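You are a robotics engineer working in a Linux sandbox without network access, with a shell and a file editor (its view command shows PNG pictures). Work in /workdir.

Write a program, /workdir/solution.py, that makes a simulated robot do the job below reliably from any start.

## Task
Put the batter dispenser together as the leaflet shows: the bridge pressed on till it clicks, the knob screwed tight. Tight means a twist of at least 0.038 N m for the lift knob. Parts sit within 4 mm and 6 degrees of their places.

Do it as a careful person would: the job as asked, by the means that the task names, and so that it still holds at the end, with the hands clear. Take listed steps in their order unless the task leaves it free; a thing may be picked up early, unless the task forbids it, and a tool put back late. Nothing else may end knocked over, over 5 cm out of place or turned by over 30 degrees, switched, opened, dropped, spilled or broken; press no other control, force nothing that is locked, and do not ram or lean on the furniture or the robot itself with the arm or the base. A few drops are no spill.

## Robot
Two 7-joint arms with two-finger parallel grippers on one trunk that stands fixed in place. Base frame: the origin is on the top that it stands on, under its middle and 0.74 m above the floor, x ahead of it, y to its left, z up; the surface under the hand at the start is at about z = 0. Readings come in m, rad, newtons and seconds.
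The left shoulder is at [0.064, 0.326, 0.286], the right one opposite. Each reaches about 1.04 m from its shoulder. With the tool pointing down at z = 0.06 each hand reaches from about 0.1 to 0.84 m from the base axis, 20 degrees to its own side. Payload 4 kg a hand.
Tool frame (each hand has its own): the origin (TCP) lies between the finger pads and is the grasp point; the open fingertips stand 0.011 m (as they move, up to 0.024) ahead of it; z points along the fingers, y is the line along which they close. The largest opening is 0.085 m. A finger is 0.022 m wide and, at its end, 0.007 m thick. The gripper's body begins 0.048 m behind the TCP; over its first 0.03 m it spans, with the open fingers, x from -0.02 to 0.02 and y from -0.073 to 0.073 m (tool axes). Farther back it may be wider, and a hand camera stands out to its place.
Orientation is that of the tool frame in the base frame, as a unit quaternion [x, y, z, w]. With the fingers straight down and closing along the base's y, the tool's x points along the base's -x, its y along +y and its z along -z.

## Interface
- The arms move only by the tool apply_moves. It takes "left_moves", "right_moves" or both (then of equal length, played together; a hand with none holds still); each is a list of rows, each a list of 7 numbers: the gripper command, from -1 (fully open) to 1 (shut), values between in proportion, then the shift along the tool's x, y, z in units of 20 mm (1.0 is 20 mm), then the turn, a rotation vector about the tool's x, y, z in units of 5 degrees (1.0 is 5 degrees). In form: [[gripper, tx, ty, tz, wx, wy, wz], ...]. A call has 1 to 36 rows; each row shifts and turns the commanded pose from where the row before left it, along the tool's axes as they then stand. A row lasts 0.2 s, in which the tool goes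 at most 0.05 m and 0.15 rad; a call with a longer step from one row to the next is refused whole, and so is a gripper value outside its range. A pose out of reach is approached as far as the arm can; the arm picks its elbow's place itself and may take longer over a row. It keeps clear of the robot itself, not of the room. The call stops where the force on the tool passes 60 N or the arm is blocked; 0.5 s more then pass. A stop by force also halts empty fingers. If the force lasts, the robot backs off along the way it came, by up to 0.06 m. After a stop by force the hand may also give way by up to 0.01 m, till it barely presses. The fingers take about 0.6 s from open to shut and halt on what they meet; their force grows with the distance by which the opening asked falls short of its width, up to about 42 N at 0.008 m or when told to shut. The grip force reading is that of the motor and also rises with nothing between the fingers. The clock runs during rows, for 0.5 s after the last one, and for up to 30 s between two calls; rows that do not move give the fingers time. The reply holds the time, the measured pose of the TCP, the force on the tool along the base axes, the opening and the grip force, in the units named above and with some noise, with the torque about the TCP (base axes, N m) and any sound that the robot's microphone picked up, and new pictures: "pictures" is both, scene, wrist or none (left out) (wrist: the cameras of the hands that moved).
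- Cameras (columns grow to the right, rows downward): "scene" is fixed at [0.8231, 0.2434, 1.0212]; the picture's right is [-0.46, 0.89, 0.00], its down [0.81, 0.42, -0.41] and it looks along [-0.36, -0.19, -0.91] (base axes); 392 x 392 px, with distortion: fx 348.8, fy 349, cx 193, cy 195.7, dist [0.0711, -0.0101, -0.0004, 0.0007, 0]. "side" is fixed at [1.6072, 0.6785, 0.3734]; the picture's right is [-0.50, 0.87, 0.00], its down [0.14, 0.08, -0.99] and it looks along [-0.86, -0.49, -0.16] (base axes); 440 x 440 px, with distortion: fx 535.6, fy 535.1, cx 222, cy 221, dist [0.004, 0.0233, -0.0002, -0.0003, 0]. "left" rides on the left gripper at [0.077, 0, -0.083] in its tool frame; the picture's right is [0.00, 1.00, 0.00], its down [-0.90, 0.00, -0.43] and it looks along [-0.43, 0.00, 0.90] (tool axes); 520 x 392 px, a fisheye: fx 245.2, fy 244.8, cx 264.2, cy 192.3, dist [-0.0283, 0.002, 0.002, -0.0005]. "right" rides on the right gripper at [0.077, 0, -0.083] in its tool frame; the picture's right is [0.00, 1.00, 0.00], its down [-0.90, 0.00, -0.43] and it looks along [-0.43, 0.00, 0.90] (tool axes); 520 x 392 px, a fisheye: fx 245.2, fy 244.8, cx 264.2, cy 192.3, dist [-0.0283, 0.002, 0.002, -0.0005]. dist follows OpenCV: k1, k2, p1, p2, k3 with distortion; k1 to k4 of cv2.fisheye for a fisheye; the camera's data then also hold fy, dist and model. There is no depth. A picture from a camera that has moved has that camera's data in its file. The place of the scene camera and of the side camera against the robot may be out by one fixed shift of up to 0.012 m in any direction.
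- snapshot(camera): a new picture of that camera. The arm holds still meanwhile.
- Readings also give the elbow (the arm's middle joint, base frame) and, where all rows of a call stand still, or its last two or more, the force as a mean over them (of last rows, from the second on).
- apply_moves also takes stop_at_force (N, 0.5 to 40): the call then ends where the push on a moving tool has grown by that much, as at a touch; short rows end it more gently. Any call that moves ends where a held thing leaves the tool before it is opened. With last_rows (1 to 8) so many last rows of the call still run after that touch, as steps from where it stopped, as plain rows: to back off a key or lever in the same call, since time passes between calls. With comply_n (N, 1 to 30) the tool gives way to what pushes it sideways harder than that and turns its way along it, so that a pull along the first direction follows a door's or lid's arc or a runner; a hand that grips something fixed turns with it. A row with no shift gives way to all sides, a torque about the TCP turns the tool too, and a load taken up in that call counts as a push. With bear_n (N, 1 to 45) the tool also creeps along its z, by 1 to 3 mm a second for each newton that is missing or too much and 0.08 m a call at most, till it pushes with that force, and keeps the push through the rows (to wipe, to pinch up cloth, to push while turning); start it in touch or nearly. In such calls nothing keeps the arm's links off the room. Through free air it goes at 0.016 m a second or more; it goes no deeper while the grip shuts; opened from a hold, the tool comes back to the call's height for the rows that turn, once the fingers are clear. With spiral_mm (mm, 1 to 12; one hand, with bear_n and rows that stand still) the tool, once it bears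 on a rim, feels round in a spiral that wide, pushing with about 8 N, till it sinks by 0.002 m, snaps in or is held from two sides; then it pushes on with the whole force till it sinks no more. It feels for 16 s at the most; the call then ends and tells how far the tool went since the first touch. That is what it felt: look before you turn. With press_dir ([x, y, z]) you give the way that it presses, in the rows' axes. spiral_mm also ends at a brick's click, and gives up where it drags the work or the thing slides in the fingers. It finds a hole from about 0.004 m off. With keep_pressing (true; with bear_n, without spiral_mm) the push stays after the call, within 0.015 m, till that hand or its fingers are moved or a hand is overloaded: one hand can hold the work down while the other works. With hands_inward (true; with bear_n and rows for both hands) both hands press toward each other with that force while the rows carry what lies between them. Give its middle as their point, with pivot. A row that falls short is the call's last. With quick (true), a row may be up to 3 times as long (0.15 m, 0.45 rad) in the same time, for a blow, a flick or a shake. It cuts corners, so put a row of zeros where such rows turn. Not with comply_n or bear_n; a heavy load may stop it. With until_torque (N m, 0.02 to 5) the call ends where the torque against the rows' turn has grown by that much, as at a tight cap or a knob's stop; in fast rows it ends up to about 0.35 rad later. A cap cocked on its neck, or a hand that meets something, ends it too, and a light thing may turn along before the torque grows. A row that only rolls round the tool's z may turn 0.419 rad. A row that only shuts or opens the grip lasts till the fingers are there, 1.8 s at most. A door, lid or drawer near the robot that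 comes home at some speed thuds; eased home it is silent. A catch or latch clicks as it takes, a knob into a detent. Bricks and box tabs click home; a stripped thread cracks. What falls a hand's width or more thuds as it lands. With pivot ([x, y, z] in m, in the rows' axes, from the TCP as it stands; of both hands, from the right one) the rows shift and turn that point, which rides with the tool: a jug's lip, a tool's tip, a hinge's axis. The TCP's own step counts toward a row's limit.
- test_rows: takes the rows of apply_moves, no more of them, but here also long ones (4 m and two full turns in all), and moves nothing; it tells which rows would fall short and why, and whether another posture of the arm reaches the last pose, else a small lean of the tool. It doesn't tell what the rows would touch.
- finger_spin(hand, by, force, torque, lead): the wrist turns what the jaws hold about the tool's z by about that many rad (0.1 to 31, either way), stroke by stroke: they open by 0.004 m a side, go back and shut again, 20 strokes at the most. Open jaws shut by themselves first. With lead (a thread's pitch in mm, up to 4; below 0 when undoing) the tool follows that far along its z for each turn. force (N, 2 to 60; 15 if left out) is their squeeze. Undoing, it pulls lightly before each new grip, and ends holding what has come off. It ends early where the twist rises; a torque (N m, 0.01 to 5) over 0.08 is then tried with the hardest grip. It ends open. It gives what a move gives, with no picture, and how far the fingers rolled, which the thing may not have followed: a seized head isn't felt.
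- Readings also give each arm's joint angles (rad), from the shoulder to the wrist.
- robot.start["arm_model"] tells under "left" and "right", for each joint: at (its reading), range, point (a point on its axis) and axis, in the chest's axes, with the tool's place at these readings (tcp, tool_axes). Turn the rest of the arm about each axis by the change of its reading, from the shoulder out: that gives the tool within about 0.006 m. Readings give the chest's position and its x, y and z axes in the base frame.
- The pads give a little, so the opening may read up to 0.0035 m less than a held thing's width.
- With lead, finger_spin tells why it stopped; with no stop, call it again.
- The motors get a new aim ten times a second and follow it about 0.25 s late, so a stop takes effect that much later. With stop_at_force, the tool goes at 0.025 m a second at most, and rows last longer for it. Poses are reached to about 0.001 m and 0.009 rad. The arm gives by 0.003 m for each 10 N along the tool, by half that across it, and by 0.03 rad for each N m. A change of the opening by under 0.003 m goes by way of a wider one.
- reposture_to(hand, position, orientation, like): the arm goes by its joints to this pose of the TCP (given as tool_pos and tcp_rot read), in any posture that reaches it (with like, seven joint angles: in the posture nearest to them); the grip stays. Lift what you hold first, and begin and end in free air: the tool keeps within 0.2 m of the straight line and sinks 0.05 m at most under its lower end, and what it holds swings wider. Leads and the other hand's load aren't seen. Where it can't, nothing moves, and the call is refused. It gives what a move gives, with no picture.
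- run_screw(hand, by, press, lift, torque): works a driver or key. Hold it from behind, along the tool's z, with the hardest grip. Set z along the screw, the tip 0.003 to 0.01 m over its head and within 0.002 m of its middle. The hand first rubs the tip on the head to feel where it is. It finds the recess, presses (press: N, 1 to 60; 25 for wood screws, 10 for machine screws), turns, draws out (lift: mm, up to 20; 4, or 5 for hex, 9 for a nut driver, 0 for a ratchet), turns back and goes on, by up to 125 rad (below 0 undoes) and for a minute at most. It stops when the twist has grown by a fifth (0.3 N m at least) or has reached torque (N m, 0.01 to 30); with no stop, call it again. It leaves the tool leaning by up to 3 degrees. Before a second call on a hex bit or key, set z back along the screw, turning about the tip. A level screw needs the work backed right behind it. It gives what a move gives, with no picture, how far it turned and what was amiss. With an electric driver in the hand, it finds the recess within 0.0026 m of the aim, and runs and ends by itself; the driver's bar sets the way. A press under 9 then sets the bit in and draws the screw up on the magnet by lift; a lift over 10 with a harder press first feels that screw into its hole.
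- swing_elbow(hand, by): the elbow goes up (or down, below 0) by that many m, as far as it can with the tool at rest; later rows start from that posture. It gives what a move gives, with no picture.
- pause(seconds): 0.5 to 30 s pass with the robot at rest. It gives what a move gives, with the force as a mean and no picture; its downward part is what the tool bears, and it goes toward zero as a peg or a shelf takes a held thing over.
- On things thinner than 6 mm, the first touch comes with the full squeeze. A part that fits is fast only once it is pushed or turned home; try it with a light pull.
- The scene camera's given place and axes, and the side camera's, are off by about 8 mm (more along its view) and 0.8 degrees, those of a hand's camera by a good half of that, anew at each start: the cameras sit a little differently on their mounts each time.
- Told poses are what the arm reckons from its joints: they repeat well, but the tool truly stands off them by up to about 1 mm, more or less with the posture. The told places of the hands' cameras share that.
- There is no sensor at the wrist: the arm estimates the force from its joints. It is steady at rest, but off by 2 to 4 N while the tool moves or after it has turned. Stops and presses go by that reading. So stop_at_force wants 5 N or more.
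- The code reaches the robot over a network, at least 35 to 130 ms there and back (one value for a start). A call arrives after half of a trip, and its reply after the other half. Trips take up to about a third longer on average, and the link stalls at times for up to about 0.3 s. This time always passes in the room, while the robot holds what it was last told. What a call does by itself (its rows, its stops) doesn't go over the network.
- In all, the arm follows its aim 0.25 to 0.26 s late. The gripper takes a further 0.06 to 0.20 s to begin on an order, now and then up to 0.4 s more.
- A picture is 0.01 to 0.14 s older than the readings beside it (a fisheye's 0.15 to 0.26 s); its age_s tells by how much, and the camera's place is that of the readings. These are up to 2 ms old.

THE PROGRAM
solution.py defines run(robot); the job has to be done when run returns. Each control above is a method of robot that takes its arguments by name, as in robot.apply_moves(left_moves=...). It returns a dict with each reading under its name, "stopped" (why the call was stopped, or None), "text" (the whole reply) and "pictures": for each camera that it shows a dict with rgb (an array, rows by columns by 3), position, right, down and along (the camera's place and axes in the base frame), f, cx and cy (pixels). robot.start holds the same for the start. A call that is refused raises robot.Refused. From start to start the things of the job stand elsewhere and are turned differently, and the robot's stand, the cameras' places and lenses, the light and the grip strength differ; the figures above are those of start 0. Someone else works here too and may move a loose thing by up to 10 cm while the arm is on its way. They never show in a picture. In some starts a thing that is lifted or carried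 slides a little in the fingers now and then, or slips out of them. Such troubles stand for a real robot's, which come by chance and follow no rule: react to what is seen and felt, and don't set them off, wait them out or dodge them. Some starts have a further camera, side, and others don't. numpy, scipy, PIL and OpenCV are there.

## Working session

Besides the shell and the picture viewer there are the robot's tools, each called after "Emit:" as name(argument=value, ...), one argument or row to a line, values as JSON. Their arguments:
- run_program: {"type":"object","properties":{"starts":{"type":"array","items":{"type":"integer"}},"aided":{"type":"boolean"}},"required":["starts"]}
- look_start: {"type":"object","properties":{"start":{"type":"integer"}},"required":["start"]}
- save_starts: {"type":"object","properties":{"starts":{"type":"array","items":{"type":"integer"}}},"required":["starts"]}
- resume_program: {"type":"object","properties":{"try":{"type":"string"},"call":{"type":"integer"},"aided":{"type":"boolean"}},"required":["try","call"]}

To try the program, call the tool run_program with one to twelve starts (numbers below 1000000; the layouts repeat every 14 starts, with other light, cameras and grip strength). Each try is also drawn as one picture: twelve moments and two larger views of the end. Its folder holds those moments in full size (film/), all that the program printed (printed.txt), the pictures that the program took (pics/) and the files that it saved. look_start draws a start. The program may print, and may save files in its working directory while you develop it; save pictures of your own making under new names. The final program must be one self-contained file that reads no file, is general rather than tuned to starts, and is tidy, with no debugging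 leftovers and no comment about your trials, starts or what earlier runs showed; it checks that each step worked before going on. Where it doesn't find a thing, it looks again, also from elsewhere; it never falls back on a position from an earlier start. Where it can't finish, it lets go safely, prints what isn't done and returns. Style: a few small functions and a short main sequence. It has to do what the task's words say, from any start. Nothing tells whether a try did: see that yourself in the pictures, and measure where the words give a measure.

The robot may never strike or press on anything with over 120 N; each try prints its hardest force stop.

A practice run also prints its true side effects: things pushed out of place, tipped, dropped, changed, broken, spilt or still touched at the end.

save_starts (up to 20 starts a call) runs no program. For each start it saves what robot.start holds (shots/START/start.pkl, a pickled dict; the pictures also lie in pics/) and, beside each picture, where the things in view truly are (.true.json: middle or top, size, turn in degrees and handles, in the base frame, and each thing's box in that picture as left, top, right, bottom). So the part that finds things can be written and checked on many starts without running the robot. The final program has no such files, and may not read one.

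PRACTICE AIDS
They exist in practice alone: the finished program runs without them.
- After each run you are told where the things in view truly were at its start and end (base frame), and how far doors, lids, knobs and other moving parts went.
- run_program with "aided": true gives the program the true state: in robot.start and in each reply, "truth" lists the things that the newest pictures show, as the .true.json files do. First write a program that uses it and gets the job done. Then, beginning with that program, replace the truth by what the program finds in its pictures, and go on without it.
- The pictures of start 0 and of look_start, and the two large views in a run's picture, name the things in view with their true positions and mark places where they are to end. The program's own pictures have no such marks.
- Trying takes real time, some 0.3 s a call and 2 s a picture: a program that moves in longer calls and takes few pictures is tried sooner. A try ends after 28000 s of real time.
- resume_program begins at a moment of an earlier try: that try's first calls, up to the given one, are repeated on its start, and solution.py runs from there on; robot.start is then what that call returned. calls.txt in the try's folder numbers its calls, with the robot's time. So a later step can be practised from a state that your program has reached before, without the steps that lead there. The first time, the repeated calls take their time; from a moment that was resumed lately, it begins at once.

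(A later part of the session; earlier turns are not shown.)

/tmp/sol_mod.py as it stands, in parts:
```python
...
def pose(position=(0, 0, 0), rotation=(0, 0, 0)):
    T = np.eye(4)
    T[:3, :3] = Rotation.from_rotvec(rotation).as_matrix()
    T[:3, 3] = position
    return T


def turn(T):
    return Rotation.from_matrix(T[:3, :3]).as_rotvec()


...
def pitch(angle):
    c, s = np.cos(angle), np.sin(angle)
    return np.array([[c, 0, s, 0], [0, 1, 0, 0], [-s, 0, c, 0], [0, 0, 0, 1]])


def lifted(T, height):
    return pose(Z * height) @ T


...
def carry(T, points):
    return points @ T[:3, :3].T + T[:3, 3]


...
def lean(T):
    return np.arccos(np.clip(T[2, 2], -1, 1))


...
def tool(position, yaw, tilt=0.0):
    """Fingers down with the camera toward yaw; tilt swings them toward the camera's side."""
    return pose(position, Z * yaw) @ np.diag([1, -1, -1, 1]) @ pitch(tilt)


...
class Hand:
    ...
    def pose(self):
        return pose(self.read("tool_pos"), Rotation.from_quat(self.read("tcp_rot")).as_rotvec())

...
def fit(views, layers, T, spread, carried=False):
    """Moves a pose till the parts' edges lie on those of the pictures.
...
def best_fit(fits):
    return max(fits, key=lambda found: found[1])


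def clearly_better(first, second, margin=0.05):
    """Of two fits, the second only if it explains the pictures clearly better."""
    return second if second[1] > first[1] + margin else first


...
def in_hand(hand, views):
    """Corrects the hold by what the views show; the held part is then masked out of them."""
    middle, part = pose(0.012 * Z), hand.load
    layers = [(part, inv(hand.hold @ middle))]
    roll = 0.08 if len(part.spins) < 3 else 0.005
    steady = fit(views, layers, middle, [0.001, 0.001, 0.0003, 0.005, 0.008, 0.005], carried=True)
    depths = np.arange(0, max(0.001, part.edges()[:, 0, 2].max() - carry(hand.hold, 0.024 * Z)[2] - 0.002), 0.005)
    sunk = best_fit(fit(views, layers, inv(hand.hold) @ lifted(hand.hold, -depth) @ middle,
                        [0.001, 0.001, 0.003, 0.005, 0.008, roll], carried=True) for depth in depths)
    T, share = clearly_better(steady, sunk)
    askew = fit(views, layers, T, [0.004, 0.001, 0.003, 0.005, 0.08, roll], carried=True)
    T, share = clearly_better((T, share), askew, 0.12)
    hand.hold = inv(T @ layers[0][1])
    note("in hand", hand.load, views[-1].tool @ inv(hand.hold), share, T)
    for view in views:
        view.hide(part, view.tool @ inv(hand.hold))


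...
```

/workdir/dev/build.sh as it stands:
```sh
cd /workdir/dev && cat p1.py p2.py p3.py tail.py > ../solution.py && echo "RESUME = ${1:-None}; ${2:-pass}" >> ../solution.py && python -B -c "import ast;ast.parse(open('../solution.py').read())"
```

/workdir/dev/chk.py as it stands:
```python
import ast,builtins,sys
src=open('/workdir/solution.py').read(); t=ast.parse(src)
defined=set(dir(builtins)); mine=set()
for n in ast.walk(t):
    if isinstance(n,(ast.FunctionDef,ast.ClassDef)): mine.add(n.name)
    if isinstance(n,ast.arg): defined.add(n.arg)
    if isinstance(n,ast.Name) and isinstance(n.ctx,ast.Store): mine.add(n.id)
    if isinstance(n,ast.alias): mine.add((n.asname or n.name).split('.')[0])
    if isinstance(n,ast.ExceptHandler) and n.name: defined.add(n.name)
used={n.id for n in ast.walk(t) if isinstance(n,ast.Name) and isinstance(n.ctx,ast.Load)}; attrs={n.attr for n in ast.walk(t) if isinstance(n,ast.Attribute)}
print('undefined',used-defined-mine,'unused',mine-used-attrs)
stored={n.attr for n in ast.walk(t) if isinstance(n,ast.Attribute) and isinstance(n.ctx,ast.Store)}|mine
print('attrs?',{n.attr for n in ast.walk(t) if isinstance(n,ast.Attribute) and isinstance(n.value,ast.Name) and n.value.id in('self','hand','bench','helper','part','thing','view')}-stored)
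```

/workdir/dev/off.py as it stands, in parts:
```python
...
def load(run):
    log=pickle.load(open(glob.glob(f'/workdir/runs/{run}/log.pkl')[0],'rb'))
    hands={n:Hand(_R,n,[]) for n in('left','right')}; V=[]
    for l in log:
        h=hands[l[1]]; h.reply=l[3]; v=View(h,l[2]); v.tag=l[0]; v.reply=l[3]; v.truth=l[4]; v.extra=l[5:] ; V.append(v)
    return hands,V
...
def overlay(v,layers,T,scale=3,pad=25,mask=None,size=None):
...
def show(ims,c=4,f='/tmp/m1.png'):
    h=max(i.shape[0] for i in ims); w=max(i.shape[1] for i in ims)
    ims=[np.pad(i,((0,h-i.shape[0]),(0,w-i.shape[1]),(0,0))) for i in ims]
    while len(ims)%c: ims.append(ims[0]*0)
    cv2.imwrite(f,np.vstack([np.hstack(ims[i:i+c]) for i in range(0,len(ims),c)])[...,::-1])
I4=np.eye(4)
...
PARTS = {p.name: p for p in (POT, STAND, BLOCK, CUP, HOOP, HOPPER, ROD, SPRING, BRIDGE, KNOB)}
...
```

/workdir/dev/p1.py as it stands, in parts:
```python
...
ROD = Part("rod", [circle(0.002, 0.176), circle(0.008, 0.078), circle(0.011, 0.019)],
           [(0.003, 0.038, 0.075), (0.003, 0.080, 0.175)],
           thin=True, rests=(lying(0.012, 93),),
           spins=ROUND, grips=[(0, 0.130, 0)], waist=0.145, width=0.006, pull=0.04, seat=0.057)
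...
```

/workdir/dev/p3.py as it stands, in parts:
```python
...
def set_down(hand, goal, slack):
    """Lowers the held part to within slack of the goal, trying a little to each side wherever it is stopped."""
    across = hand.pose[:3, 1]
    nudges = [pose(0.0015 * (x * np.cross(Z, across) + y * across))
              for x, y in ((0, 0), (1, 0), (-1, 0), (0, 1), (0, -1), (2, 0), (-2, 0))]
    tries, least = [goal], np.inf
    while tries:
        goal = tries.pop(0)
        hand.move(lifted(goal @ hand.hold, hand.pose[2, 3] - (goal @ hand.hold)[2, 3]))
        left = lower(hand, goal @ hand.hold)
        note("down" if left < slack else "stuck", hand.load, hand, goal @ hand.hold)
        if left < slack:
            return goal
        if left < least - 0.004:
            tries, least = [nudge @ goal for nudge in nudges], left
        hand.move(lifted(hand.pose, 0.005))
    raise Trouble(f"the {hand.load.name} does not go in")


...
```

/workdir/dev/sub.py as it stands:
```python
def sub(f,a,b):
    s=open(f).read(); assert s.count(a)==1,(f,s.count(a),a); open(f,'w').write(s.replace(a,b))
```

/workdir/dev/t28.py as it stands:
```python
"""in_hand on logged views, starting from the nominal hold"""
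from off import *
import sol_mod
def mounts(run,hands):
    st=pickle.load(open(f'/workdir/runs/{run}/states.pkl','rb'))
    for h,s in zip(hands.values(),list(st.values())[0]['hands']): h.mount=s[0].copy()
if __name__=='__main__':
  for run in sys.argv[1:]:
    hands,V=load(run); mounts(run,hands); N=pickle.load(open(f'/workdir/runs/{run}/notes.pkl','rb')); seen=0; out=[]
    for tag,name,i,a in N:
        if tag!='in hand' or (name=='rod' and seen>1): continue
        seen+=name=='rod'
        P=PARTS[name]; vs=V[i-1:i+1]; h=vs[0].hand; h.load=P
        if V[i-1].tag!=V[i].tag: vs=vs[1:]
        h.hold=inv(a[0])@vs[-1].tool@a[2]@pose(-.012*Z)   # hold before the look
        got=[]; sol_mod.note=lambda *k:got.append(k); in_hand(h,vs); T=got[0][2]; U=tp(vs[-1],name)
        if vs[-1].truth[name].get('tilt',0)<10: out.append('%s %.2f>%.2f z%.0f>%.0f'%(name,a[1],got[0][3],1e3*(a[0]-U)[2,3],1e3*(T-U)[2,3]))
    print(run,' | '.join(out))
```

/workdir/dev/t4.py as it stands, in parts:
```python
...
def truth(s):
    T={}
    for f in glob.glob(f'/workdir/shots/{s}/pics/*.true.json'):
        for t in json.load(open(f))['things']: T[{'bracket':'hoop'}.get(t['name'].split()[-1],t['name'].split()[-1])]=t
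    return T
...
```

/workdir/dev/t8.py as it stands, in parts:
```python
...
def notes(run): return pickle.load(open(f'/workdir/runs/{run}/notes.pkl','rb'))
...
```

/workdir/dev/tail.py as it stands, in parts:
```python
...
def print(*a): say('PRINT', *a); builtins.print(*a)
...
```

```bash
cd /workdir/dev; cat dv dq; ./dv 033_start44 200 | sed -n 1,120p
```

```text
#!/bin/sh
sed 's/stopped in row \([0-9]*\) (\([a-z]*\) hand): the force on the tool changed by as much as was asked.*/TOUCH \1/' /workdir/runs/$1/dev.txt | grep -v '^$' | grep -v '^ *[~^]*$' | uniq | cut -c1-${2:-200}
#!/bin/sh
/workdir/dev/dv $1 ${2:-175} | grep -v -e '^stock' -e '^calib' -e TOUCH -e '^refine' -e '   truth' -e '^locate .* 0\.[789]' -e 'out of reach, appr' -e '^low way' -e '^last' -e 'finger_spin'
calibrate stand #39 v11 0.95 err(0.8 0.6 0.0 -0.8d) tilt 0.0/0
calibrate stand #54 v15 0.95 err(-0.3 0.9 0.0 0.1d) tilt 0.0/0
stock block #57 v15 0.80 err(-2.8 1.4 0.0 0.1d) tilt 0.0/0
stock cup #57 v15 0.84 err(-1.2 0.5 0.0) tilt 0.0/0
stock hoop #57 v15 0.77 err(-1.9 0.8 0.0 0.5d) tilt 0.0/0
stock hopper #57 v15 0.80 err(-2.9 0.5 -1.2) tilt 0.0/0
stock bridge #57 v15 0.80 err(-1.7 1.0 0.0 0.2d) tilt 0.0/0
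== cup from call 57
plan cup right cost 1.5 tilt 0
locate cup #63 v16 0.95 err(-1.3 0.2 0.0) tilt 0.0/0
locate cup #66 v17 0.93 err(-1.4 -0.1 0.0) tilt 0.0/0
gripped cup #71 210s r [0.3945 0.1098 0.0318] F [ 0.4  0.1 -1.1] M -0.100 w 0.05 33.7 true [0.395, 0.11, 0.015] [0.0, 0.03] -114.0 0
low way cup #73 212s r [0.3946 0.1102 0.0918] F [ 0.9 -1.3 -1.5] M -0.060 w 0.05 33.6 true [0.395, 0.111, 0.075] [0.06, 0.09] -114.0 0 off [  73.9 -116.9  -15.2]
in hand cup #82 v19 0.89 err(0.1 -0.0 0.8) tilt 0.1/0 d [ 1.1 -0.6 -0.4] [0.  0.3 0. ]
locate stand #82 v19 0.98 err(0.3 0.7 0.0 -0.1d) tilt 0.0/0
   #84 236s apply_moves locate stand TOUCH 25
down cup #84 236s r [0.208  0.1464 0.0437] F [-0.2 -2.3  1.1] M 0.000 w 0.0496 33.5 true [0.208, 0.147, 0.027] [0.012, 0.042] -92.0 0 off [-0.1 -0.1  0.1]
seat cup #98 v21 0.81 err(0.0 1.9 -2.2) tilt 0.4/0
== hoop from call 98
plan hoop left cost 0.4 tilt 0
locate hoop #104 v22 0.88 err(0.3 1.2 0.0 -0.5d) tilt 0.0/0
locate hoop #107 v23 0.88 err(0.2 1.1 0.0 -0.4d) tilt 0.0/0
gripped hoop #112 286s l [ 0.4967 -0.0391  0.0341] F [-0.8  0.5  1.8] M -0.060 w 0.028 33.9 true [0.44, -0.066, 0.017] [0.0, 0.034] -64.0 0
low way hoop #114 288s l [ 0.4967 -0.0389  0.094 ] F [ 0.6  1.1 -0.4] M 0.000 w 0.028 33.8 true [0.44, -0.065, 0.077] [0.06, 0.094] -64.0 0 off [ 163.5  -59.2 -151. ]
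   #115 293s apply_moves low way hoop heard: thud | stopped in row 4 (left hand): the held thing left the tool; the commanded pose is now the measured one
PRINT Trying again: the hoop slipped out.
   truth {'name': 'hoop bracket', 'centre': [0.433, -0.063, 0.017], 'size': [0.118, 0.153, 0.034], 'yaw': -62.0, 'tilt': 0, 'foot_top_z': [0.0, 0.034]}
last hoop #132 v27 0.00 err(6.6 -1.2 151.1 -3.0d) tilt 0.3/0
far hoop #132 v27 0.86 err(-1.1 1.3 0.0 -0.8d) tilt 0.0/0
near hoop #132 v27 0.87 err(-1.3 1.3 -1.5 -1.4d) tilt 0.8/0
plan hoop right cost 4.2 tilt 15
plan hoop right cost 3.6 tilt 0
locate hoop #139 v28 0.92 err(-0.4 0.8 0.0 -0.0d) tilt 0.0/0
locate hoop #142 v29 0.93 err(-0.0 0.8 0.0 0.1d) tilt 0.0/0
gripped hoop #147 349s r [ 0.4874 -0.033   0.0346] F [-1.   2.8 -2.4] M -0.030 w 0.028 33.6 true [0.433, -0.063, 0.017] [0.0, 0.034] -62.0 0
low way hoop #149 351s r [ 0.4877 -0.033   0.0951] F [-0.5  2.  -3. ] M -0.050 w 0.0304 0.1 true [0.441, -0.062, 0.031] [0.007, 0.054] -62.0 4 off [ 128.9  -19.6 -149.9]
   #150 353s apply_moves low way hoop stopped in row 1 (right hand): the held thing left the tool; the commanded pose is now the measured one
PRINT Trying again: the hoop slipped out.
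   truth {'name': 'hoop bracket', 'centre': [0.431, -0.051, 0.017], 'size': [0.118, 0.153, 0.034], 'yaw': -55.0, 'tilt': 0, 'foot_top_z': [0.0, 0.034]}
last hoop #167 v33 0.00 err(0.4 -9.6 64.4 -6.8d) tilt 0.3/0
far hoop #167 v33 0.96 err(-1.1 0.8 0.0 0.2d) tilt 0.0/0
near hoop #167 v33 0.96 err(-1.1 0.8 -1.2 0.0d) tilt 0.5/0
plan hoop right cost 7.4 tilt 15
plan hoop right cost 4.7 tilt 0
locate hoop #173 v34 0.94 err(-0.3 0.9 0.0 0.2d) tilt 0.0/0
locate hoop #176 v35 0.90 err(-0.5 1.9 0.0 -0.5d) tilt 0.0/0
plan hoop right cost 5.7 tilt 0
locate hoop #184 v36 0.90 err(-0.4 1.1 0.0 -0.2d) tilt 0.0/0
locate hoop #187 v37 0.92 err(-0.5 1.0 0.0 -0.3d) tilt 0.0/0
gripped hoop #192 428s r [ 0.5418 -0.02    0.0358] F [ 1.1  0.9 -1.3] M -0.020 w 0.028 34.0 true [0.49, -0.057, 0.017] [0.0, 0.034] -54.0 0
low way hoop #194 430s r [ 0.5421 -0.0204  0.0956] F [ 0.6  0.6 -1.2] M -0.240 w 0.028 33.7 true [0.491, -0.058, 0.077] [0.06, 0.094] -54.0 0 off [ 186.2  -50.  -149.4]
in hand hoop #203 v39 0.65 err(0.3 1.5 4.6 -0.2d) tilt 0.1/2 d [-2.9 -0.1  1.2] [-0.   0.1  0.1]
locate stand #203 v39 0.91 err(-0.3 0.9 0.0 -0.1d) tilt 0.0/0
   #206 467s apply_moves locate stand TOUCH 24
stuck hoop #206 467s r [0.2371 0.0709 0.1895] F [ 0.1 -0.9 -3.1] M -0.090 w 0.028 33.4 true [0.214, 0.131, 0.169] [0.15, 0.188] -159.0 1 off [ 0.3  0.5 13.3]
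   #209 470s apply_moves stuck hoop TOUCH 4
stuck hoop #209 470s r [0.2368 0.0708 0.1945] F [ 1.2 -0.6 -3.1] M -0.240 w 0.028 34.1 true [0.214, 0.131, 0.173] [0.154, 0.193] -159.0 2 off [ 0.   0.4 18.3]
   #212 477s apply_moves stuck hoop TOUCH 18
down hoop #212 477s r [0.2368 0.0704 0.1799] F [-0.1  1.5 -2.3] M -0.090 w 0.028 34.0 true [0.214, 0.13, 0.16] [0.142, 0.178] -159.0 1 off [-0.5  1.4  3.7]
seat hoop #226 v41 0.83 err(0.6 0.1 0.2 -1.1d) tilt 1.1/1
== hopper from call 226
plan hopper right cost 6.9 tilt 30
locate hopper #233 v42 0.87 err(0.5 1.0 -1.2) tilt 0.0/0
locate hopper #236 v43 0.86 err(0.6 0.9 -0.9) tilt 0.0/0
gripped hopper #241 528s r [ 0.8111 -0.0265  0.1372] F [ 2.3  2.1 -1.6] M -0.080 w 0.0048 32.0 true [0.83, -0.07, 0.069] [0.009, 0.129] -151.0 0
low way hopper #243 533s r [ 0.7913 -0.0323  0.2826] F [ 0.2  0.4 -4.2] M 0.070 w 0.0048 31.4 true [0.811, -0.076, 0.215] [0.154, 0.275] -151.0 0 off [280.9 -75.1 -55.7]
in hand hopper #252 v45 0.96 err(-0.3 1.2 0.8) tilt 0.6/0 d [ 1.3 -2.6  0.6] [ 0.2  0.5 -0.3]
locate stand #252 v45 0.87 err(-0.8 0.7 0.0 -0.0d) tilt 0.0/0
refine hoop #252 v45 0.86 err(0.1 0.0 0.1 -1.1d) tilt 1.1/1
down hopper #255 579s r [0.1656 0.1238 0.1808] F [-2.5  1.8  3.2] M -0.130 w 0.0048 31.3 true [0.208, 0.146, 0.113] [0.052, 0.175] -56.0 1 off [-0.5  0.3 -0.4]
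seat hopper #269 v47 0.81 err(-0.9 1.7 -0.5) tilt 0.6/1
== rod from call 269
plan rod right cost 1.8 tilt 0
locate block #277 v48 0.85 err(-1.2 0.8 0.0 0.4d) tilt 0.0/0
locate block #280 v49 0.88 err(-1.1 0.7 0.0 0.5d) tilt 0.0/0
gripped rod #285 629s r [ 0.1728 -0.0969  0.1624] F [ 2.3 -0.4 -0.7] M -0.080 w 0.0056 32.5 true [0.173, -0.096, 0.096] [0.008, 0.184] -170.0 0
low way rod #287 632s r [ 0.1738 -0.0968  0.2433] F [ 0.4 -0.7  0. ] M -0.160 w 0.0056 31.8 true [0.174, -0.096, 0.177] [0.089, 0.265] -170.0 0 off [ -44.5 -109.8 -120.7]
in hand rod #296 v51 0.46 ERR[ 7. 17. 35.] lean 1/14 d [-0.5  0.6 -0. ] [-0.2 -0.   0. ]
locate stand #296 v51 0.91 err(-0.6 0.1 0.0 0.6d) tilt 0.0/0
refine hopper #296 v51 0.87 err(-0.8 0.7 -0.4) tilt 0.6/1
   #298 657s apply_moves refine hopper TOUCH 22
stuck rod #298 657s r [0.207  0.1474 0.2658] F [ 0.6 -0.2  0.7] M -0.160 w 0.0052 31.9 true [0.205, 0.143, 0.163] [0.074, 0.252] -157.0 4 off [-0.2  0.3 54.8]
   #301 660s apply_moves stuck rod TOUCH 4
stuck rod #301 660s r [0.2072 0.1472 0.2657] F [-0.9  1.   0.7] M 0.090 w 0.0052 31.3 true [0.205, 0.143, 0.163] [0.074, 0.252] -158.0 4 off [-0.   0.1 54.7]
   #304 663s apply_moves stuck rod TOUCH 3
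stuck rod #304 663s r [0.2083 0.1492 0.2656] F [ 0.7 -0.2  1.3] M 0.040 w 0.0052 31.9 true [0.205, 0.143, 0.163] [0.074, 0.252] -158.0 5 off [ 0.4  0.7 54.6]
   #307 666s apply_moves stuck rod TOUCH 3
stuck rod #307 666s r [0.2068 0.1461 0.2659] F [0.7 0.3 1.1] M 0.050 w 0.0052 32.1 true [0.205, 0.142, 0.163] [0.074, 0.252] -158.0 3 off [ 0.2  0.3 54.9]
   #310 669s apply_moves stuck rod TOUCH 3
stuck rod #310 669s r [0.2089 0.1464 0.2659] F [-0.2 -0.9  0.9] M -0.030 w 0.0052 31.3 true [0.207, 0.142, 0.163] [0.074, 0.252] -158.0 4 off [ 0.3 -0.1 54.9]
   #313 672s apply_moves stuck rod TOUCH 3
stuck rod #313 672s r [0.2068 0.1482 0.2658] F [0.6 0.6 0.5] M 0.080 w 0.0052 31.3 true [0.204, 0.143, 0.163] [0.074, 0.252] -158.0 4 off [ 0.9  0.5 54.8]
   #316 675s apply_moves stuck rod TOUCH 3
stuck rod #316 675s r [0.2088 0.1506 0.2654] F [-0.3 -0.8  0.4] M 0.200 w 0.0052 31.1 true [0.206, 0.145, 0.163] [0.074, 0.252] -158.0 4 off [ 0.3  0.7 54.4]
   #319 678s apply_moves stuck rod TOUCH 3
stuck rod #319 678s r [0.2058 0.1446 0.2659] F [ 1.8 -0.5  0.6] M 0.040 w 0.0052 31.9 true [0.204, 0.141, 0.163] [0.074, 0.252] -158.0 3 off [-0.2  0.2 54.9]
PRINT Trying again: the rod does not go in.
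   truth {'name': 'valve rod', 'centre': [0.204, 0.141, 0.168], 'size': [0.022, 0.022, 0.176], 'yaw': -158.0, 'tilt': 3, 'foot_top_z': [0.08, 0.257]}
   truth {'name': 'valve rod', 'centre': [0.204, 0.14, 0.217], 'size': [0.022, 0.022, 0.176], 'yaw': -158.0, 'tilt': 3, 'foot_top_z': [0.128, 0.306]}
low way rod #321 680s r [0.2058 0.144  0.3199] F [-0.6  1.5 -2.4] M -0.110 w 0.0052 31.6 true [0.204, 0.14, 0.217] [0.128, 0.306] -158.0 3 off [-31.8   9.7 -44.1]
in hand rod #330 v53 0.65 err(-2.3 8.1 -2.2) tilt 0.2/7 d [-0.1 -0.5 40.1] [0.  0.2 0. ]
locate stand #330 v53 0.89 err(-0.5 0.1 0.0 0.6d) tilt 0.0/0
refine hopper #330 v53 0.89 err(0.2 0.4 -0.5) tilt 0.7/1
   #333 702s apply_moves refine hopper TOUCH 24
stuck rod #333 702s r [0.2084 0.1475 0.2658] F [-0.1  3.6  0.8] M 0.080 w 0.0052 31.9 true [0.209, 0.142, 0.163] [0.074, 0.252] -128.0 4 off [ 1.   0.8 14.8]
   #336 706s apply_moves stuck rod TOUCH 8
stuck rod #336 706s r [0.2077 0.1473 0.2657] F [-0.1 -0.2  0.5] M -0.050 w 0.0052 31.6 true [0.207, 0.142, 0.163] [0.074, 0.252] -128.0 4 off [ 0.3  0.6 14.7]
   #339 710s apply_moves stuck rod TOUCH 8
stuck rod #339 710s r [0.2075 0.1493 0.2656] F [-0.7  0.2  1.2] M 0.030 w 0.0052 31.8 true [0.208, 0.143, 0.163] [0.074, 0.252] -127.0 4 off [ 0.3  1.1 14.6]
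   #342 714s apply_moves stuck rod TOUCH 6
stuck rod #342 714s r [0.2077 0.1458 0.2681] F [0.3 0.4 0.7] M 0.110 w 0.0052 31.8 true [0.208, 0.141, 0.163] [0.074, 0.252] -128.0 3 off [ 0.2  0.6 17.1]
   #345 717s apply_moves stuck rod TOUCH 8
stuck rod #345 717s r [0.2085 0.1477 0.268 ] F [0.1 0.  1.2] M 0.020 w 0.0052 31.7 true [0.208, 0.143, 0.163] [0.074, 0.252] -128.0 3 off [-0.4  0.9 17. ]
   #348 721s apply_moves stuck rod TOUCH 8
stuck rod #348 721s r [0.2064 0.1466 0.2679] F [1.5 0.9 0.5] M -0.020 w 0.0052 31.3 true [0.207, 0.141, 0.163] [0.074, 0.252] -128.0 4 off [ 0.5  0.1 16.9]
   #351 725s apply_moves stuck rod TOUCH 8
stuck rod #351 725s r [0.2074 0.1507 0.2678] F [-1.   0.6  1.3] M 0.010 w 0.0052 31.9 true [0.207, 0.145, 0.163] [0.074, 0.252] -128.0 4 off [ 0.4  1.  16.8]
   #354 729s apply_moves stuck rod TOUCH 8
stuck rod #354 729s r [0.2073 0.1447 0.2681] F [0.4 0.2 0.1] M 0.170 w 0.0052 32.1 true [0.208, 0.14, 0.163] [0.074, 0.252] -128.0 3 off [-0.4  1.  17.1]
PRINT Trying again: the rod does not go in.
```

```bash
cd /workdir/dev; ./dv 033_start44 200 | sed -n 120,215p
```

```text
PRINT Trying again: the rod does not go in.
   truth {'name': 'valve rod', 'centre': [0.207, 0.139, 0.167], 'size': [0.022, 0.022, 0.176], 'yaw': -128.0, 'tilt': 3, 'foot_top_z': [0.079, 0.256]}
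   truth {'name': 'valve rod', 'centre': [0.209, 0.139, 0.215], 'size': [0.022, 0.022, 0.176], 'yaw': -128.0, 'tilt': 3, 'foot_top_z': [0.126, 0.303]}
low way rod #356 732s r [0.2082 0.143  0.3197] F [ 0.4  0.4 -2.1] M 0.000 w 0.0052 31.6 true [0.209, 0.139, 0.215] [0.126, 0.303] -128.0 3 off [ 33.4   4.1 -84.3]
   #359 741s apply_moves low way rod heard: thud | stopped in row 10 (right hand): the held thing left the tool; the commanded pose is now the measured one
PRINT Trying again: the rod slipped out.
   truth {'name': 'valve rod', 'centre': [0.023, 0.143, 0.009], 'size': [0.022, 0.022, 0.176], 'yaw': 90.0, 'tilt': 92, 'foot_top_z': [-0.005, 0.023]}
   truth {'name': 'valve rod', 'centre': [0.023, 0.142, 0.008], 'size': [0.022, 0.022, 0.176], 'yaw': 90.0, 'tilt': 93, 'foot_top_z': [-0.009, 0.024]}
last rod #377 v57 0.00 ERR[127.  -6. 290.] lean 0/93
far rod #377 v57 0.59 ERR[-73.   4.  -1.] lean 93/93
near rod #377 v57 0.84 ERR[-0.  4. -4.] lean 100/93
plan rod right cost 155.2 tilt 80
plan rod right cost 21.1 tilt 120
locate rod #386 v58 0.63 ERR[ 3.  3. -4.] lean 100/93
locate rod #389 v59 0.67 ERR[ 3.  2. -4.] lean 100/93
gripped rod #394 808s r [-0.026   0.1411  0.027 ] F [2.6 0.  4.6] M 0.260 w 0.006 31.7 true [0.023, 0.144, 0.007] [-0.01, 0.024] 90.0 93
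low way rod #396 811s r [-0.0117  0.1348  0.1015] F [ 0.6  0.9 -2.4] M 0.160 w 0.006 32.1 true [0.037, 0.138, 0.082] [0.065, 0.098] 90.0 93 off [-127.5  135.7 -145.7]
put rod #402 849s r [ 0.244  -0.1353  0.0337] F [0.5 1.1 1.5] M -0.170 w 0.006 32.4 true [0.276, -0.103, 0.011] [-0.002, 0.024] 135.0 90 off [ 0.6  1.3 -3.5]
last rod #419 v63 0.00 ERR[ 2.  1. -1.] lean 93/93
far rod #419 v63 0.69 ERR[-25. -26.  -1.] lean 93/93
near rod #419 v63 0.96 ERR[-0.  2.  3.] lean 93/93
plan rod left cost 27.2 tilt 73
plan rod left cost 27.8 tilt 73
locate rod #427 v64 0.89 ERR[-1.  0.  3.] lean 93/93
locate rod #430 v65 0.81 ERR[-1. -1.  3.] lean 93/93
gripped rod #435 909s l [ 0.232  -0.1475  0.0327] F [1.2 0.2 2.2] M 0.000 w 0.0 26.6 true [0.277, -0.104, 0.007] [-0.01, 0.025] 136.0 93
PRINT Trying again: the fingers missed the rod.
   truth {'name': 'valve rod', 'centre': [0.277, -0.104, 0.007], 'size': [0.022, 0.022, 0.176], 'yaw': 136.0, 'tilt': 93, 'foot_top_z': [-0.01, 0.025]}
   truth {'name': 'valve rod', 'centre': [0.291, -0.12, 0.007], 'size': [0.022, 0.022, 0.176], 'yaw': -60.0, 'tilt': 93, 'foot_top_z': [-0.01, 0.025]}
last rod #452 v69 0.00 ERR[-15.  15.   5.] lean 93/93
far rod #452 v69 0.60 ERR[42. 27.  0.] lean 93/93
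near rod #452 v69 0.86 ERR[-2.  2.  3.] lean 95/93
plan rod left cost 31.6 tilt 75
plan rod left cost 26.5 tilt 75
locate rod #458 v70 0.81 ERR[ 0. -2.  3.] lean 95/93
locate rod #461 v71 0.74 ERR[ 0. -3.  3.] lean 95/93
   #463 968s apply_moves locate rod TOUCH 10
gripped rod #466 971s l [ 0.2407 -0.1553  0.0273] F [-0.4 -0.8  4.8] M -0.140 w 0.006 31.8 true [0.292, -0.12, 0.007] [-0.01, 0.025] -60.0 93
low way rod #468 974s l [ 0.232  -0.1672  0.1027] F [ 0.7  0.4 -0.1] M -0.070 w 0.006 32.5 true [0.283, -0.132, 0.082] [0.065, 0.099] -60.0 93 off [   1.8 -161.4 -244.5]
in hand rod #474 v72 0.85 err(5.1 1.3 -2.5) tilt 6.2/3 d [ 3.3 -0.1  1.2] [-0.1 -0.2  0.3]
refine hopper #474 v72 0.00 err(-0.8 0.4 -0.5) tilt 0.7/1
   #477 1011s apply_moves refine hopper TOUCH 24
stuck rod #477 1011s l [0.2285 0.1539 0.2223] F [ 1.  -2.1  1.6] M -0.360 w 0.0056 32.1 true [0.203, 0.144, 0.163] [0.074, 0.251] -51.0 3 off [-0.5 -0.5 14.6]
   #480 1015s apply_moves stuck rod TOUCH 7
stuck rod #480 1015s l [0.2285 0.1538 0.2222] F [-0.3  2.   1.4] M 0.410 w 0.0056 31.8 true [0.204, 0.144, 0.163] [0.074, 0.251] -51.0 3 off [-0.5 -0.6 14.5]
   #483 1018s apply_moves stuck rod TOUCH 7
stuck rod #483 1018s l [0.23   0.1553 0.2221] F [-0.7  1.   0.3] M 0.270 w 0.0056 32.2 true [0.205, 0.146, 0.163] [0.074, 0.251] -52.0 3 off [-0.4  0.3 14.4]
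   #486 1022s apply_moves stuck rod TOUCH 7
stuck rod #486 1022s l [0.2276 0.1537 0.2223] F [-2.3 -1.1  2.2] M 0.050 w 0.0056 32.2 true [0.203, 0.144, 0.163] [0.074, 0.251] -51.0 2 off [-0.  -0.1 14.6]
   #489 1026s apply_moves stuck rod TOUCH 7
stuck rod #489 1026s l [0.229  0.1525 0.2222] F [0.4 1.  1.1] M 0.170 w 0.0056 32.6 true [0.205, 0.143, 0.163] [0.075, 0.251] -52.0 2 off [-0.6 -0.5 14.4]
   #492 1029s apply_moves stuck rod TOUCH 7
stuck rod #492 1029s l [0.228  0.1555 0.2224] F [0.6 0.  1.5] M 0.060 w 0.0056 31.9 true [0.205, 0.146, 0.163] [0.075, 0.251] -51.0 1 off [-0.4 -0.2 14.7]
down rod #495 1034s l [0.2319 0.1556 0.2051] F [ 0.2 -0.6 -0.9] M 0.080 w 0.0056 32.6 true [0.209, 0.146, 0.146] [0.057, 0.234] -51.0 1 off [ 0.2  0.  -2.6]
seat rod #507 v74 0.65 err(0.0 1.4 1.1) tilt 0.4/1
== spring from call 507
plan spring left cost 2.4 tilt 15
locate block #513 v75 0.90 err(0.1 0.4 0.0 -0.6d) tilt 0.0/0
locate block #516 v76 0.92 err(0.2 0.5 0.0 -0.4d) tilt 0.0/0
gripped spring #519 1074s l [ 0.1349 -0.1015  0.0742] F [ 0.7 -0.7  1.4] M -0.120 w 0.0124 34.3 true [0.132, -0.104, 0.045] [0.026, 0.063] -168.0 0
low way spring #521 1076s l [ 0.1434 -0.0945  0.153 ] F [ 1.  -0.4  1.3] M -0.090 w 0.0124 33.9 true [0.14, -0.097, 0.123] [0.105, 0.142] -168.0 0 off [ -36.2 -154.8 -160. ]
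in hand spring #530 v78 0.96 err(2.6 1.4 -4.5) tilt 0.1/0 d [-3.1  0.6  4.9] [0.1 0.2 0. ]
locate stand #530 v78 0.74 err(-0.1 -0.0 0.0 0.1d) tilt 0.0/0
refine rod #530 v78 0.58 err(0.0 1.7 1.0) tilt 0.4/1
   #534 1113s apply_moves refine rod TOUCH 21
stuck spring #534 1113s l [0.2104 0.1482 0.2689] F [ 0.2  1.1 -0.2] M -0.010 w 0.012 33.6 true [0.206, 0.147, 0.239] [0.22, 0.257] 174.0 0 off [ 0.7 -0.   7.4]
   #537 1117s apply_moves stuck spring TOUCH 7
stuck spring #537 1117s l [0.2104 0.1481 0.2696] F [-1.6  0.8  1.2] M 0.080 w 0.012 33.7 true [0.206, 0.147, 0.239] [0.221, 0.258] 174.0 0 off [ 0.7 -0.1  8.1]
   #540 1120s apply_moves stuck spring TOUCH 7
stuck spring #540 1120s l [0.2083 0.1476 0.2693] F [-1.2 -0.6  1.3] M 0.000 w 0.012 33.6 true [0.204, 0.146, 0.239] [0.221, 0.258] 174.0 0 off [ 0.  -0.1  7.8]
down spring #543 1125s l [0.2097 0.1484 0.2582] F [-0.7 -1.1 -1. ] M 0.100 w 0.012 33.5 true [0.205, 0.147, 0.228] [0.21, 0.247] 174.0 0 off [-1.4 -0.4 -3.3]
seat spring #556 v80 0.89 err(1.1 1.0 -0.7) tilt 0.2/1
== bridge from call 556
plan bridge right cost 1.3 tilt 0
locate bridge #563 v81 0.95 err(-0.7 0.5 -0.0 -0.1d) tilt 0.0/0
locate bridge #566 v82 0.94 err(-0.2 0.5 -0.0 0.2d) tilt 0.0/0
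gripped bridge #570 1181s r [0.5508 0.1326 0.0299] F [-1.   1.2 -1.2] M -0.040 w 0.0208 33.8 true [0.55, 0.132, 0.014] [0.0, 0.027] 51.0 0
low way bridge #572 1184s r [0.5508 0.1322 0.0904] F [-0.9  0.3 -3.6] M -0.110 w 0.0208 33.7 true [0.55, 0.132, 0.074] [0.061, 0.088] 51.0 0 off [ 189.3   39.7 -204.6]
in hand bridge #581 v84 0.92 err(-0.4 0.9 0.1 0.3d) tilt 0.2/1 d [-0.7 -0.9 -0.2] [ 0.  -0.   0.1]
locate stand #581 v84 0.87 err(-1.1 0.3 0.0 1.0d) tilt 0.0/0
refine hopper #581 v84 0.88 err(-0.2 0.8 0.0) tilt 0.7/1
refine rod #581 v84 0.84 err(-0.1 1.9 0.8) tilt 0.3/1
down bridge #586 1221s r [0.2072 0.1484 0.2361] F [ 0.6 -0.2 -0.7] M -0.040 w 0.0208 34.2 true [0.206, 0.148, 0.22] [0.206, 0.233] 22.0 0 off [-0.7  0.6 -1.7]
   #588 1229s apply_moves down bridge heard: snap | TOUCH 31
down bridge #588 1229s r [0.2078 0.1468 0.1938] F [0.  0.1 1.1] M 0.190 w 0.0208 33.9 true [0.207, 0.147, 0.178] [0.164, 0.191] 22.0 1 off [0.5 0.1 0. ]
seat bridge #602 v86 0.81 err(0.6 1.4 -0.4 -0.4d) tilt 0.4/1
== knob from call 602
plan knob left cost 2.6 tilt 15
locate block #608 v87 0.85 err(0.5 0.1 0.0 -0.4d) tilt 0.0/0
locate block #611 v88 0.89 err(0.4 -0.2 0.0 -0.6d) tilt 0.0/0
gripped knob #615 1276s l [ 0.0939 -0.112   0.0625] F [-1.3 -0.3  0.6] M 0.010 w 0.0288 33.9 true [0.091, -0.111, 0.04] [0.026, 0.054] -169.0 0
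low way knob #617 1278s l [ 0.1049 -0.1126  0.121 ] F [-0.3 -0.3 -0.2] M 0.070 w 0.0288 33.9 true [0.102, -0.112, 0.099] [0.085, 0.113] -169.0 0 off [ -63.6 -161.7 -180. ]
in hand knob #626 v90 0.73 err(1.3 -0.0 0.6) tilt 0.3/1 d [-2.2  0.2  2.2] [-0. -0. -0.]
locate stand #626 v90 0.83 err(-0.3 -0.3 0.0 0.6d) tilt 0.0/0
refine rod #626 v90 0.88 err(0.9 1.4 0.9) tilt 0.4/1
on tip knob #630 1314s l [0.21   0.1481 0.2696] F [0.6 0.9 5.5] M 0.110 w 0.0288 33.7 true [0.207, 0.148, 0.245] [0.231, 0.259] -158.0 0 off [ 1.1  1.4 -0.2]
```

```bash
cd /workdir/dev; cp p3.py p3.bak2; python - <<'E'
from sub import sub
sub('p3.py','''    askew = fit(views, layers, T, [0.004, 0.001, 0.003, 0.005, 0.08, roll], carried=True)
    T, share = clearly_better((T, share), askew, 0.12)
''','''    starts = [T] if share > 0.7 else [T, *(S @ pitch(angle) for S in slid[::2] for angle in (-0.25, -0.12, 0, 0.12, 0.25))]
    askew = best_fit(fit(views, layers, S, [0.004, 0.001, 0.003, 0.005, 0.08, roll], carried=True) for S in starts)
    T, share = clearly_better((T, share), askew, 0.12)
''')
sub('p3.py','''    sunk = best_fit(fit(views, layers, inv(hand.hold) @ lifted(hand.hold, -depth) @ middle,
                        [0.001, 0.001, 0.003, 0.005, 0.008, roll], carried=True) for depth in depths)
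''','''    slid = [inv(hand.hold) @ lifted(hand.hold, -depth) @ middle for depth in depths]
    sunk = best_fit(fit(views, layers, S, [0.001, 0.001, 0.003, 0.005, 0.008, roll], carried=True) for S in slid)
''')
E
cat > t45.py <<'E'
from off import *
from t28 import mounts
import sol_mod
run='033_start44'
hands,V=load(run); mounts(run,hands); N=pickle.load(open(f'/workdir/runs/{run}/notes.pkl','rb'))
ims=[]
hold0=None
for tag,name,i,a in N:
    if tag!='in hand' or name!='rod': continue
    P=PARTS[name]; vs=V[i-1:i+1]; h=vs[0].hand; h.load=P
    if V[i-1].tag!=V[i].tag: vs=vs[1:]
    h.hold=inv(a[0])@vs[-1].tool@a[2]@pose(-.012*Z)
    got=[]; sol_mod.note=lambda *k:got.append(k); t0=time.time(); in_hand(h,vs); T=got[0][2]
    print(i,a[1],got[0][3],time.time()-t0,'d',got[0][4][:3,3],np.degrees(turn(got[0][4])),'centre',carry(T,Z*.088),vs[-1].truth['rod'],np.degrees(lean(T)))
    for v in vs:
        print('   ',v.truth['rod']['centre'],v.truth['rod']['tilt'], v.tool[:3,3])
        ims.append(overlay(v,[(P,I4)],v.tool@inv(h.hold),size=400))
show(ims,3)
E
python t45.py
```

```text
51 0.4594594594594595 0.7692307692307693 1.2885158061981201 d [-0.0019  0.0002  0.0434] [ -0.6443 -13.7457  -0.076 ] centre [0.1348 0.1306 0.2678] {'name': 'valve rod', 'centre': [0.134, 0.127, 0.263], 'size': [0.022, 0.022, 0.176], 'yaw': -158.0, 'tilt': 14, 'foot_top_z': [0.173, 0.352]} 14.147959811877737
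    [0.244, 0.08, 0.263] 12 [0.2489 0.0961 0.3647]
    [0.134, 0.127, 0.263] 14 [0.1401 0.1451 0.3636]
53 0.6495726495726496 0.7094017094017094 0.33780670166015625 d [-0.0008 -0.0003  0.0423] [ 0.2861 -0.5491  0.002 ] centre [0.1498 0.1088 0.2675] {'name': 'valve rod', 'centre': [0.152, 0.102, 0.261], 'size': [0.022, 0.022, 0.176], 'yaw': -127.0, 'tilt': 7, 'foot_top_z': [0.172, 0.351]} 0.6161901471023719
    [0.27, 0.121, 0.261] 3 [0.2697 0.1249 0.3643]
    [0.152, 0.102, 0.261] 7 [0.1496 0.1106 0.3638]
72 0.8469387755102041 0.7767857142857143 0.1441478729248047 d [-0.0002 -0.0002  0.0162] [-0.1099 -0.3328  0.4259] centre [0.2103 0.1457 0.2847] {'name': 'valve rod', 'centre': [0.209, 0.146, 0.285], 'size': [0.022, 0.022, 0.176], 'yaw': -48.0, 'tilt': 3, 'foot_top_z': [0.197, 0.374]} 6.111201184555897
    [0.209, 0.146, 0.285] 3 [0.2286 0.1553 0.3473]
```

View /tmp/m1.png

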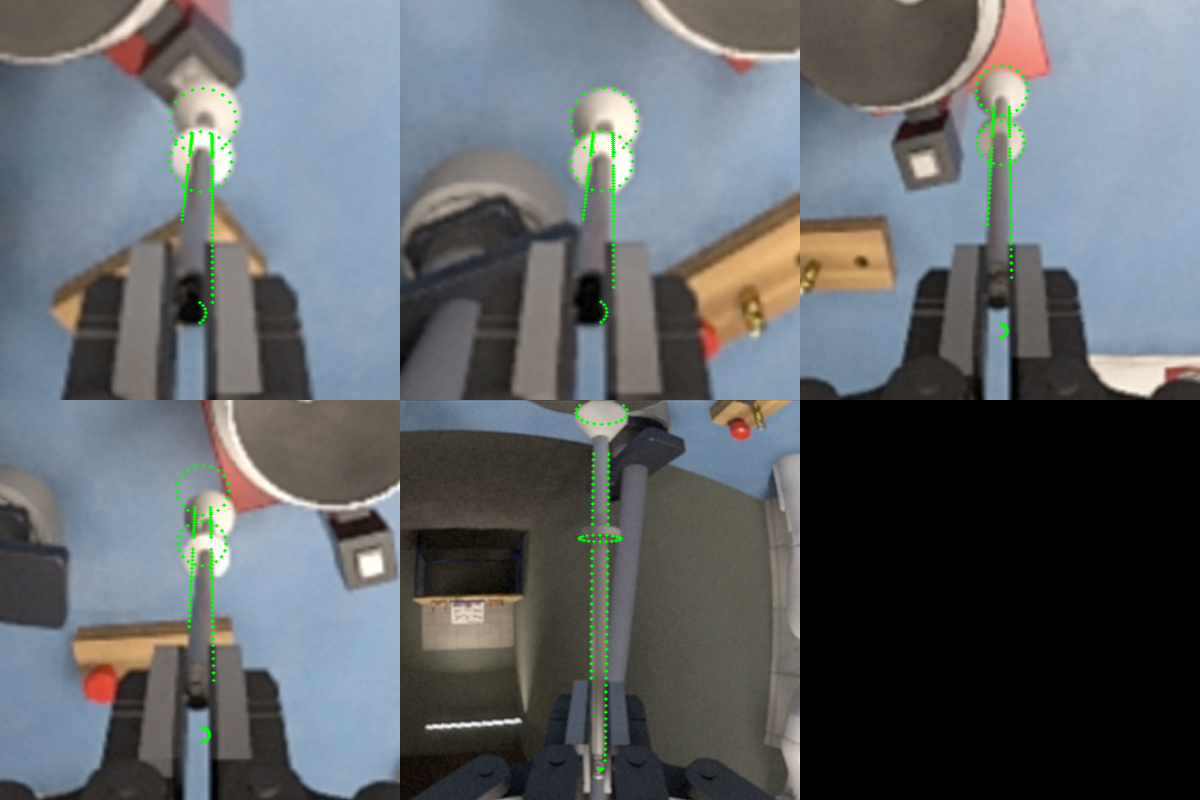

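```bash
cd /workdir/dev; python - <<'E'
from sub import sub
sub('p3.py','''    across = hand.pose[:3, 1]
    nudges = [pose(0.0015 * (x * np.cross(Z, across) + y * across))
              for x, y in ((0, 0), (1, 0), (-1, 0), (0, 1), (0, -1), (2, 0), (-2, 0))]
''','''    across, step = hand.pose[:3, 1], 0.0035 if hand.load is ROD else 0.0015
    nudges = [pose(step * (x * np.cross(Z, across) + y * across))
              for x, y in ((0, 0), (1, 0), (-1, 0), (0, 1), (0, -1), (2, 0), (-2, 0), (3, 0), (-3, 0))]
''')
E
sh build.sh; python chk.py
```

```text
undefined set() unused {'__getattr__', '__init__', '_'}
attrs? set()
```

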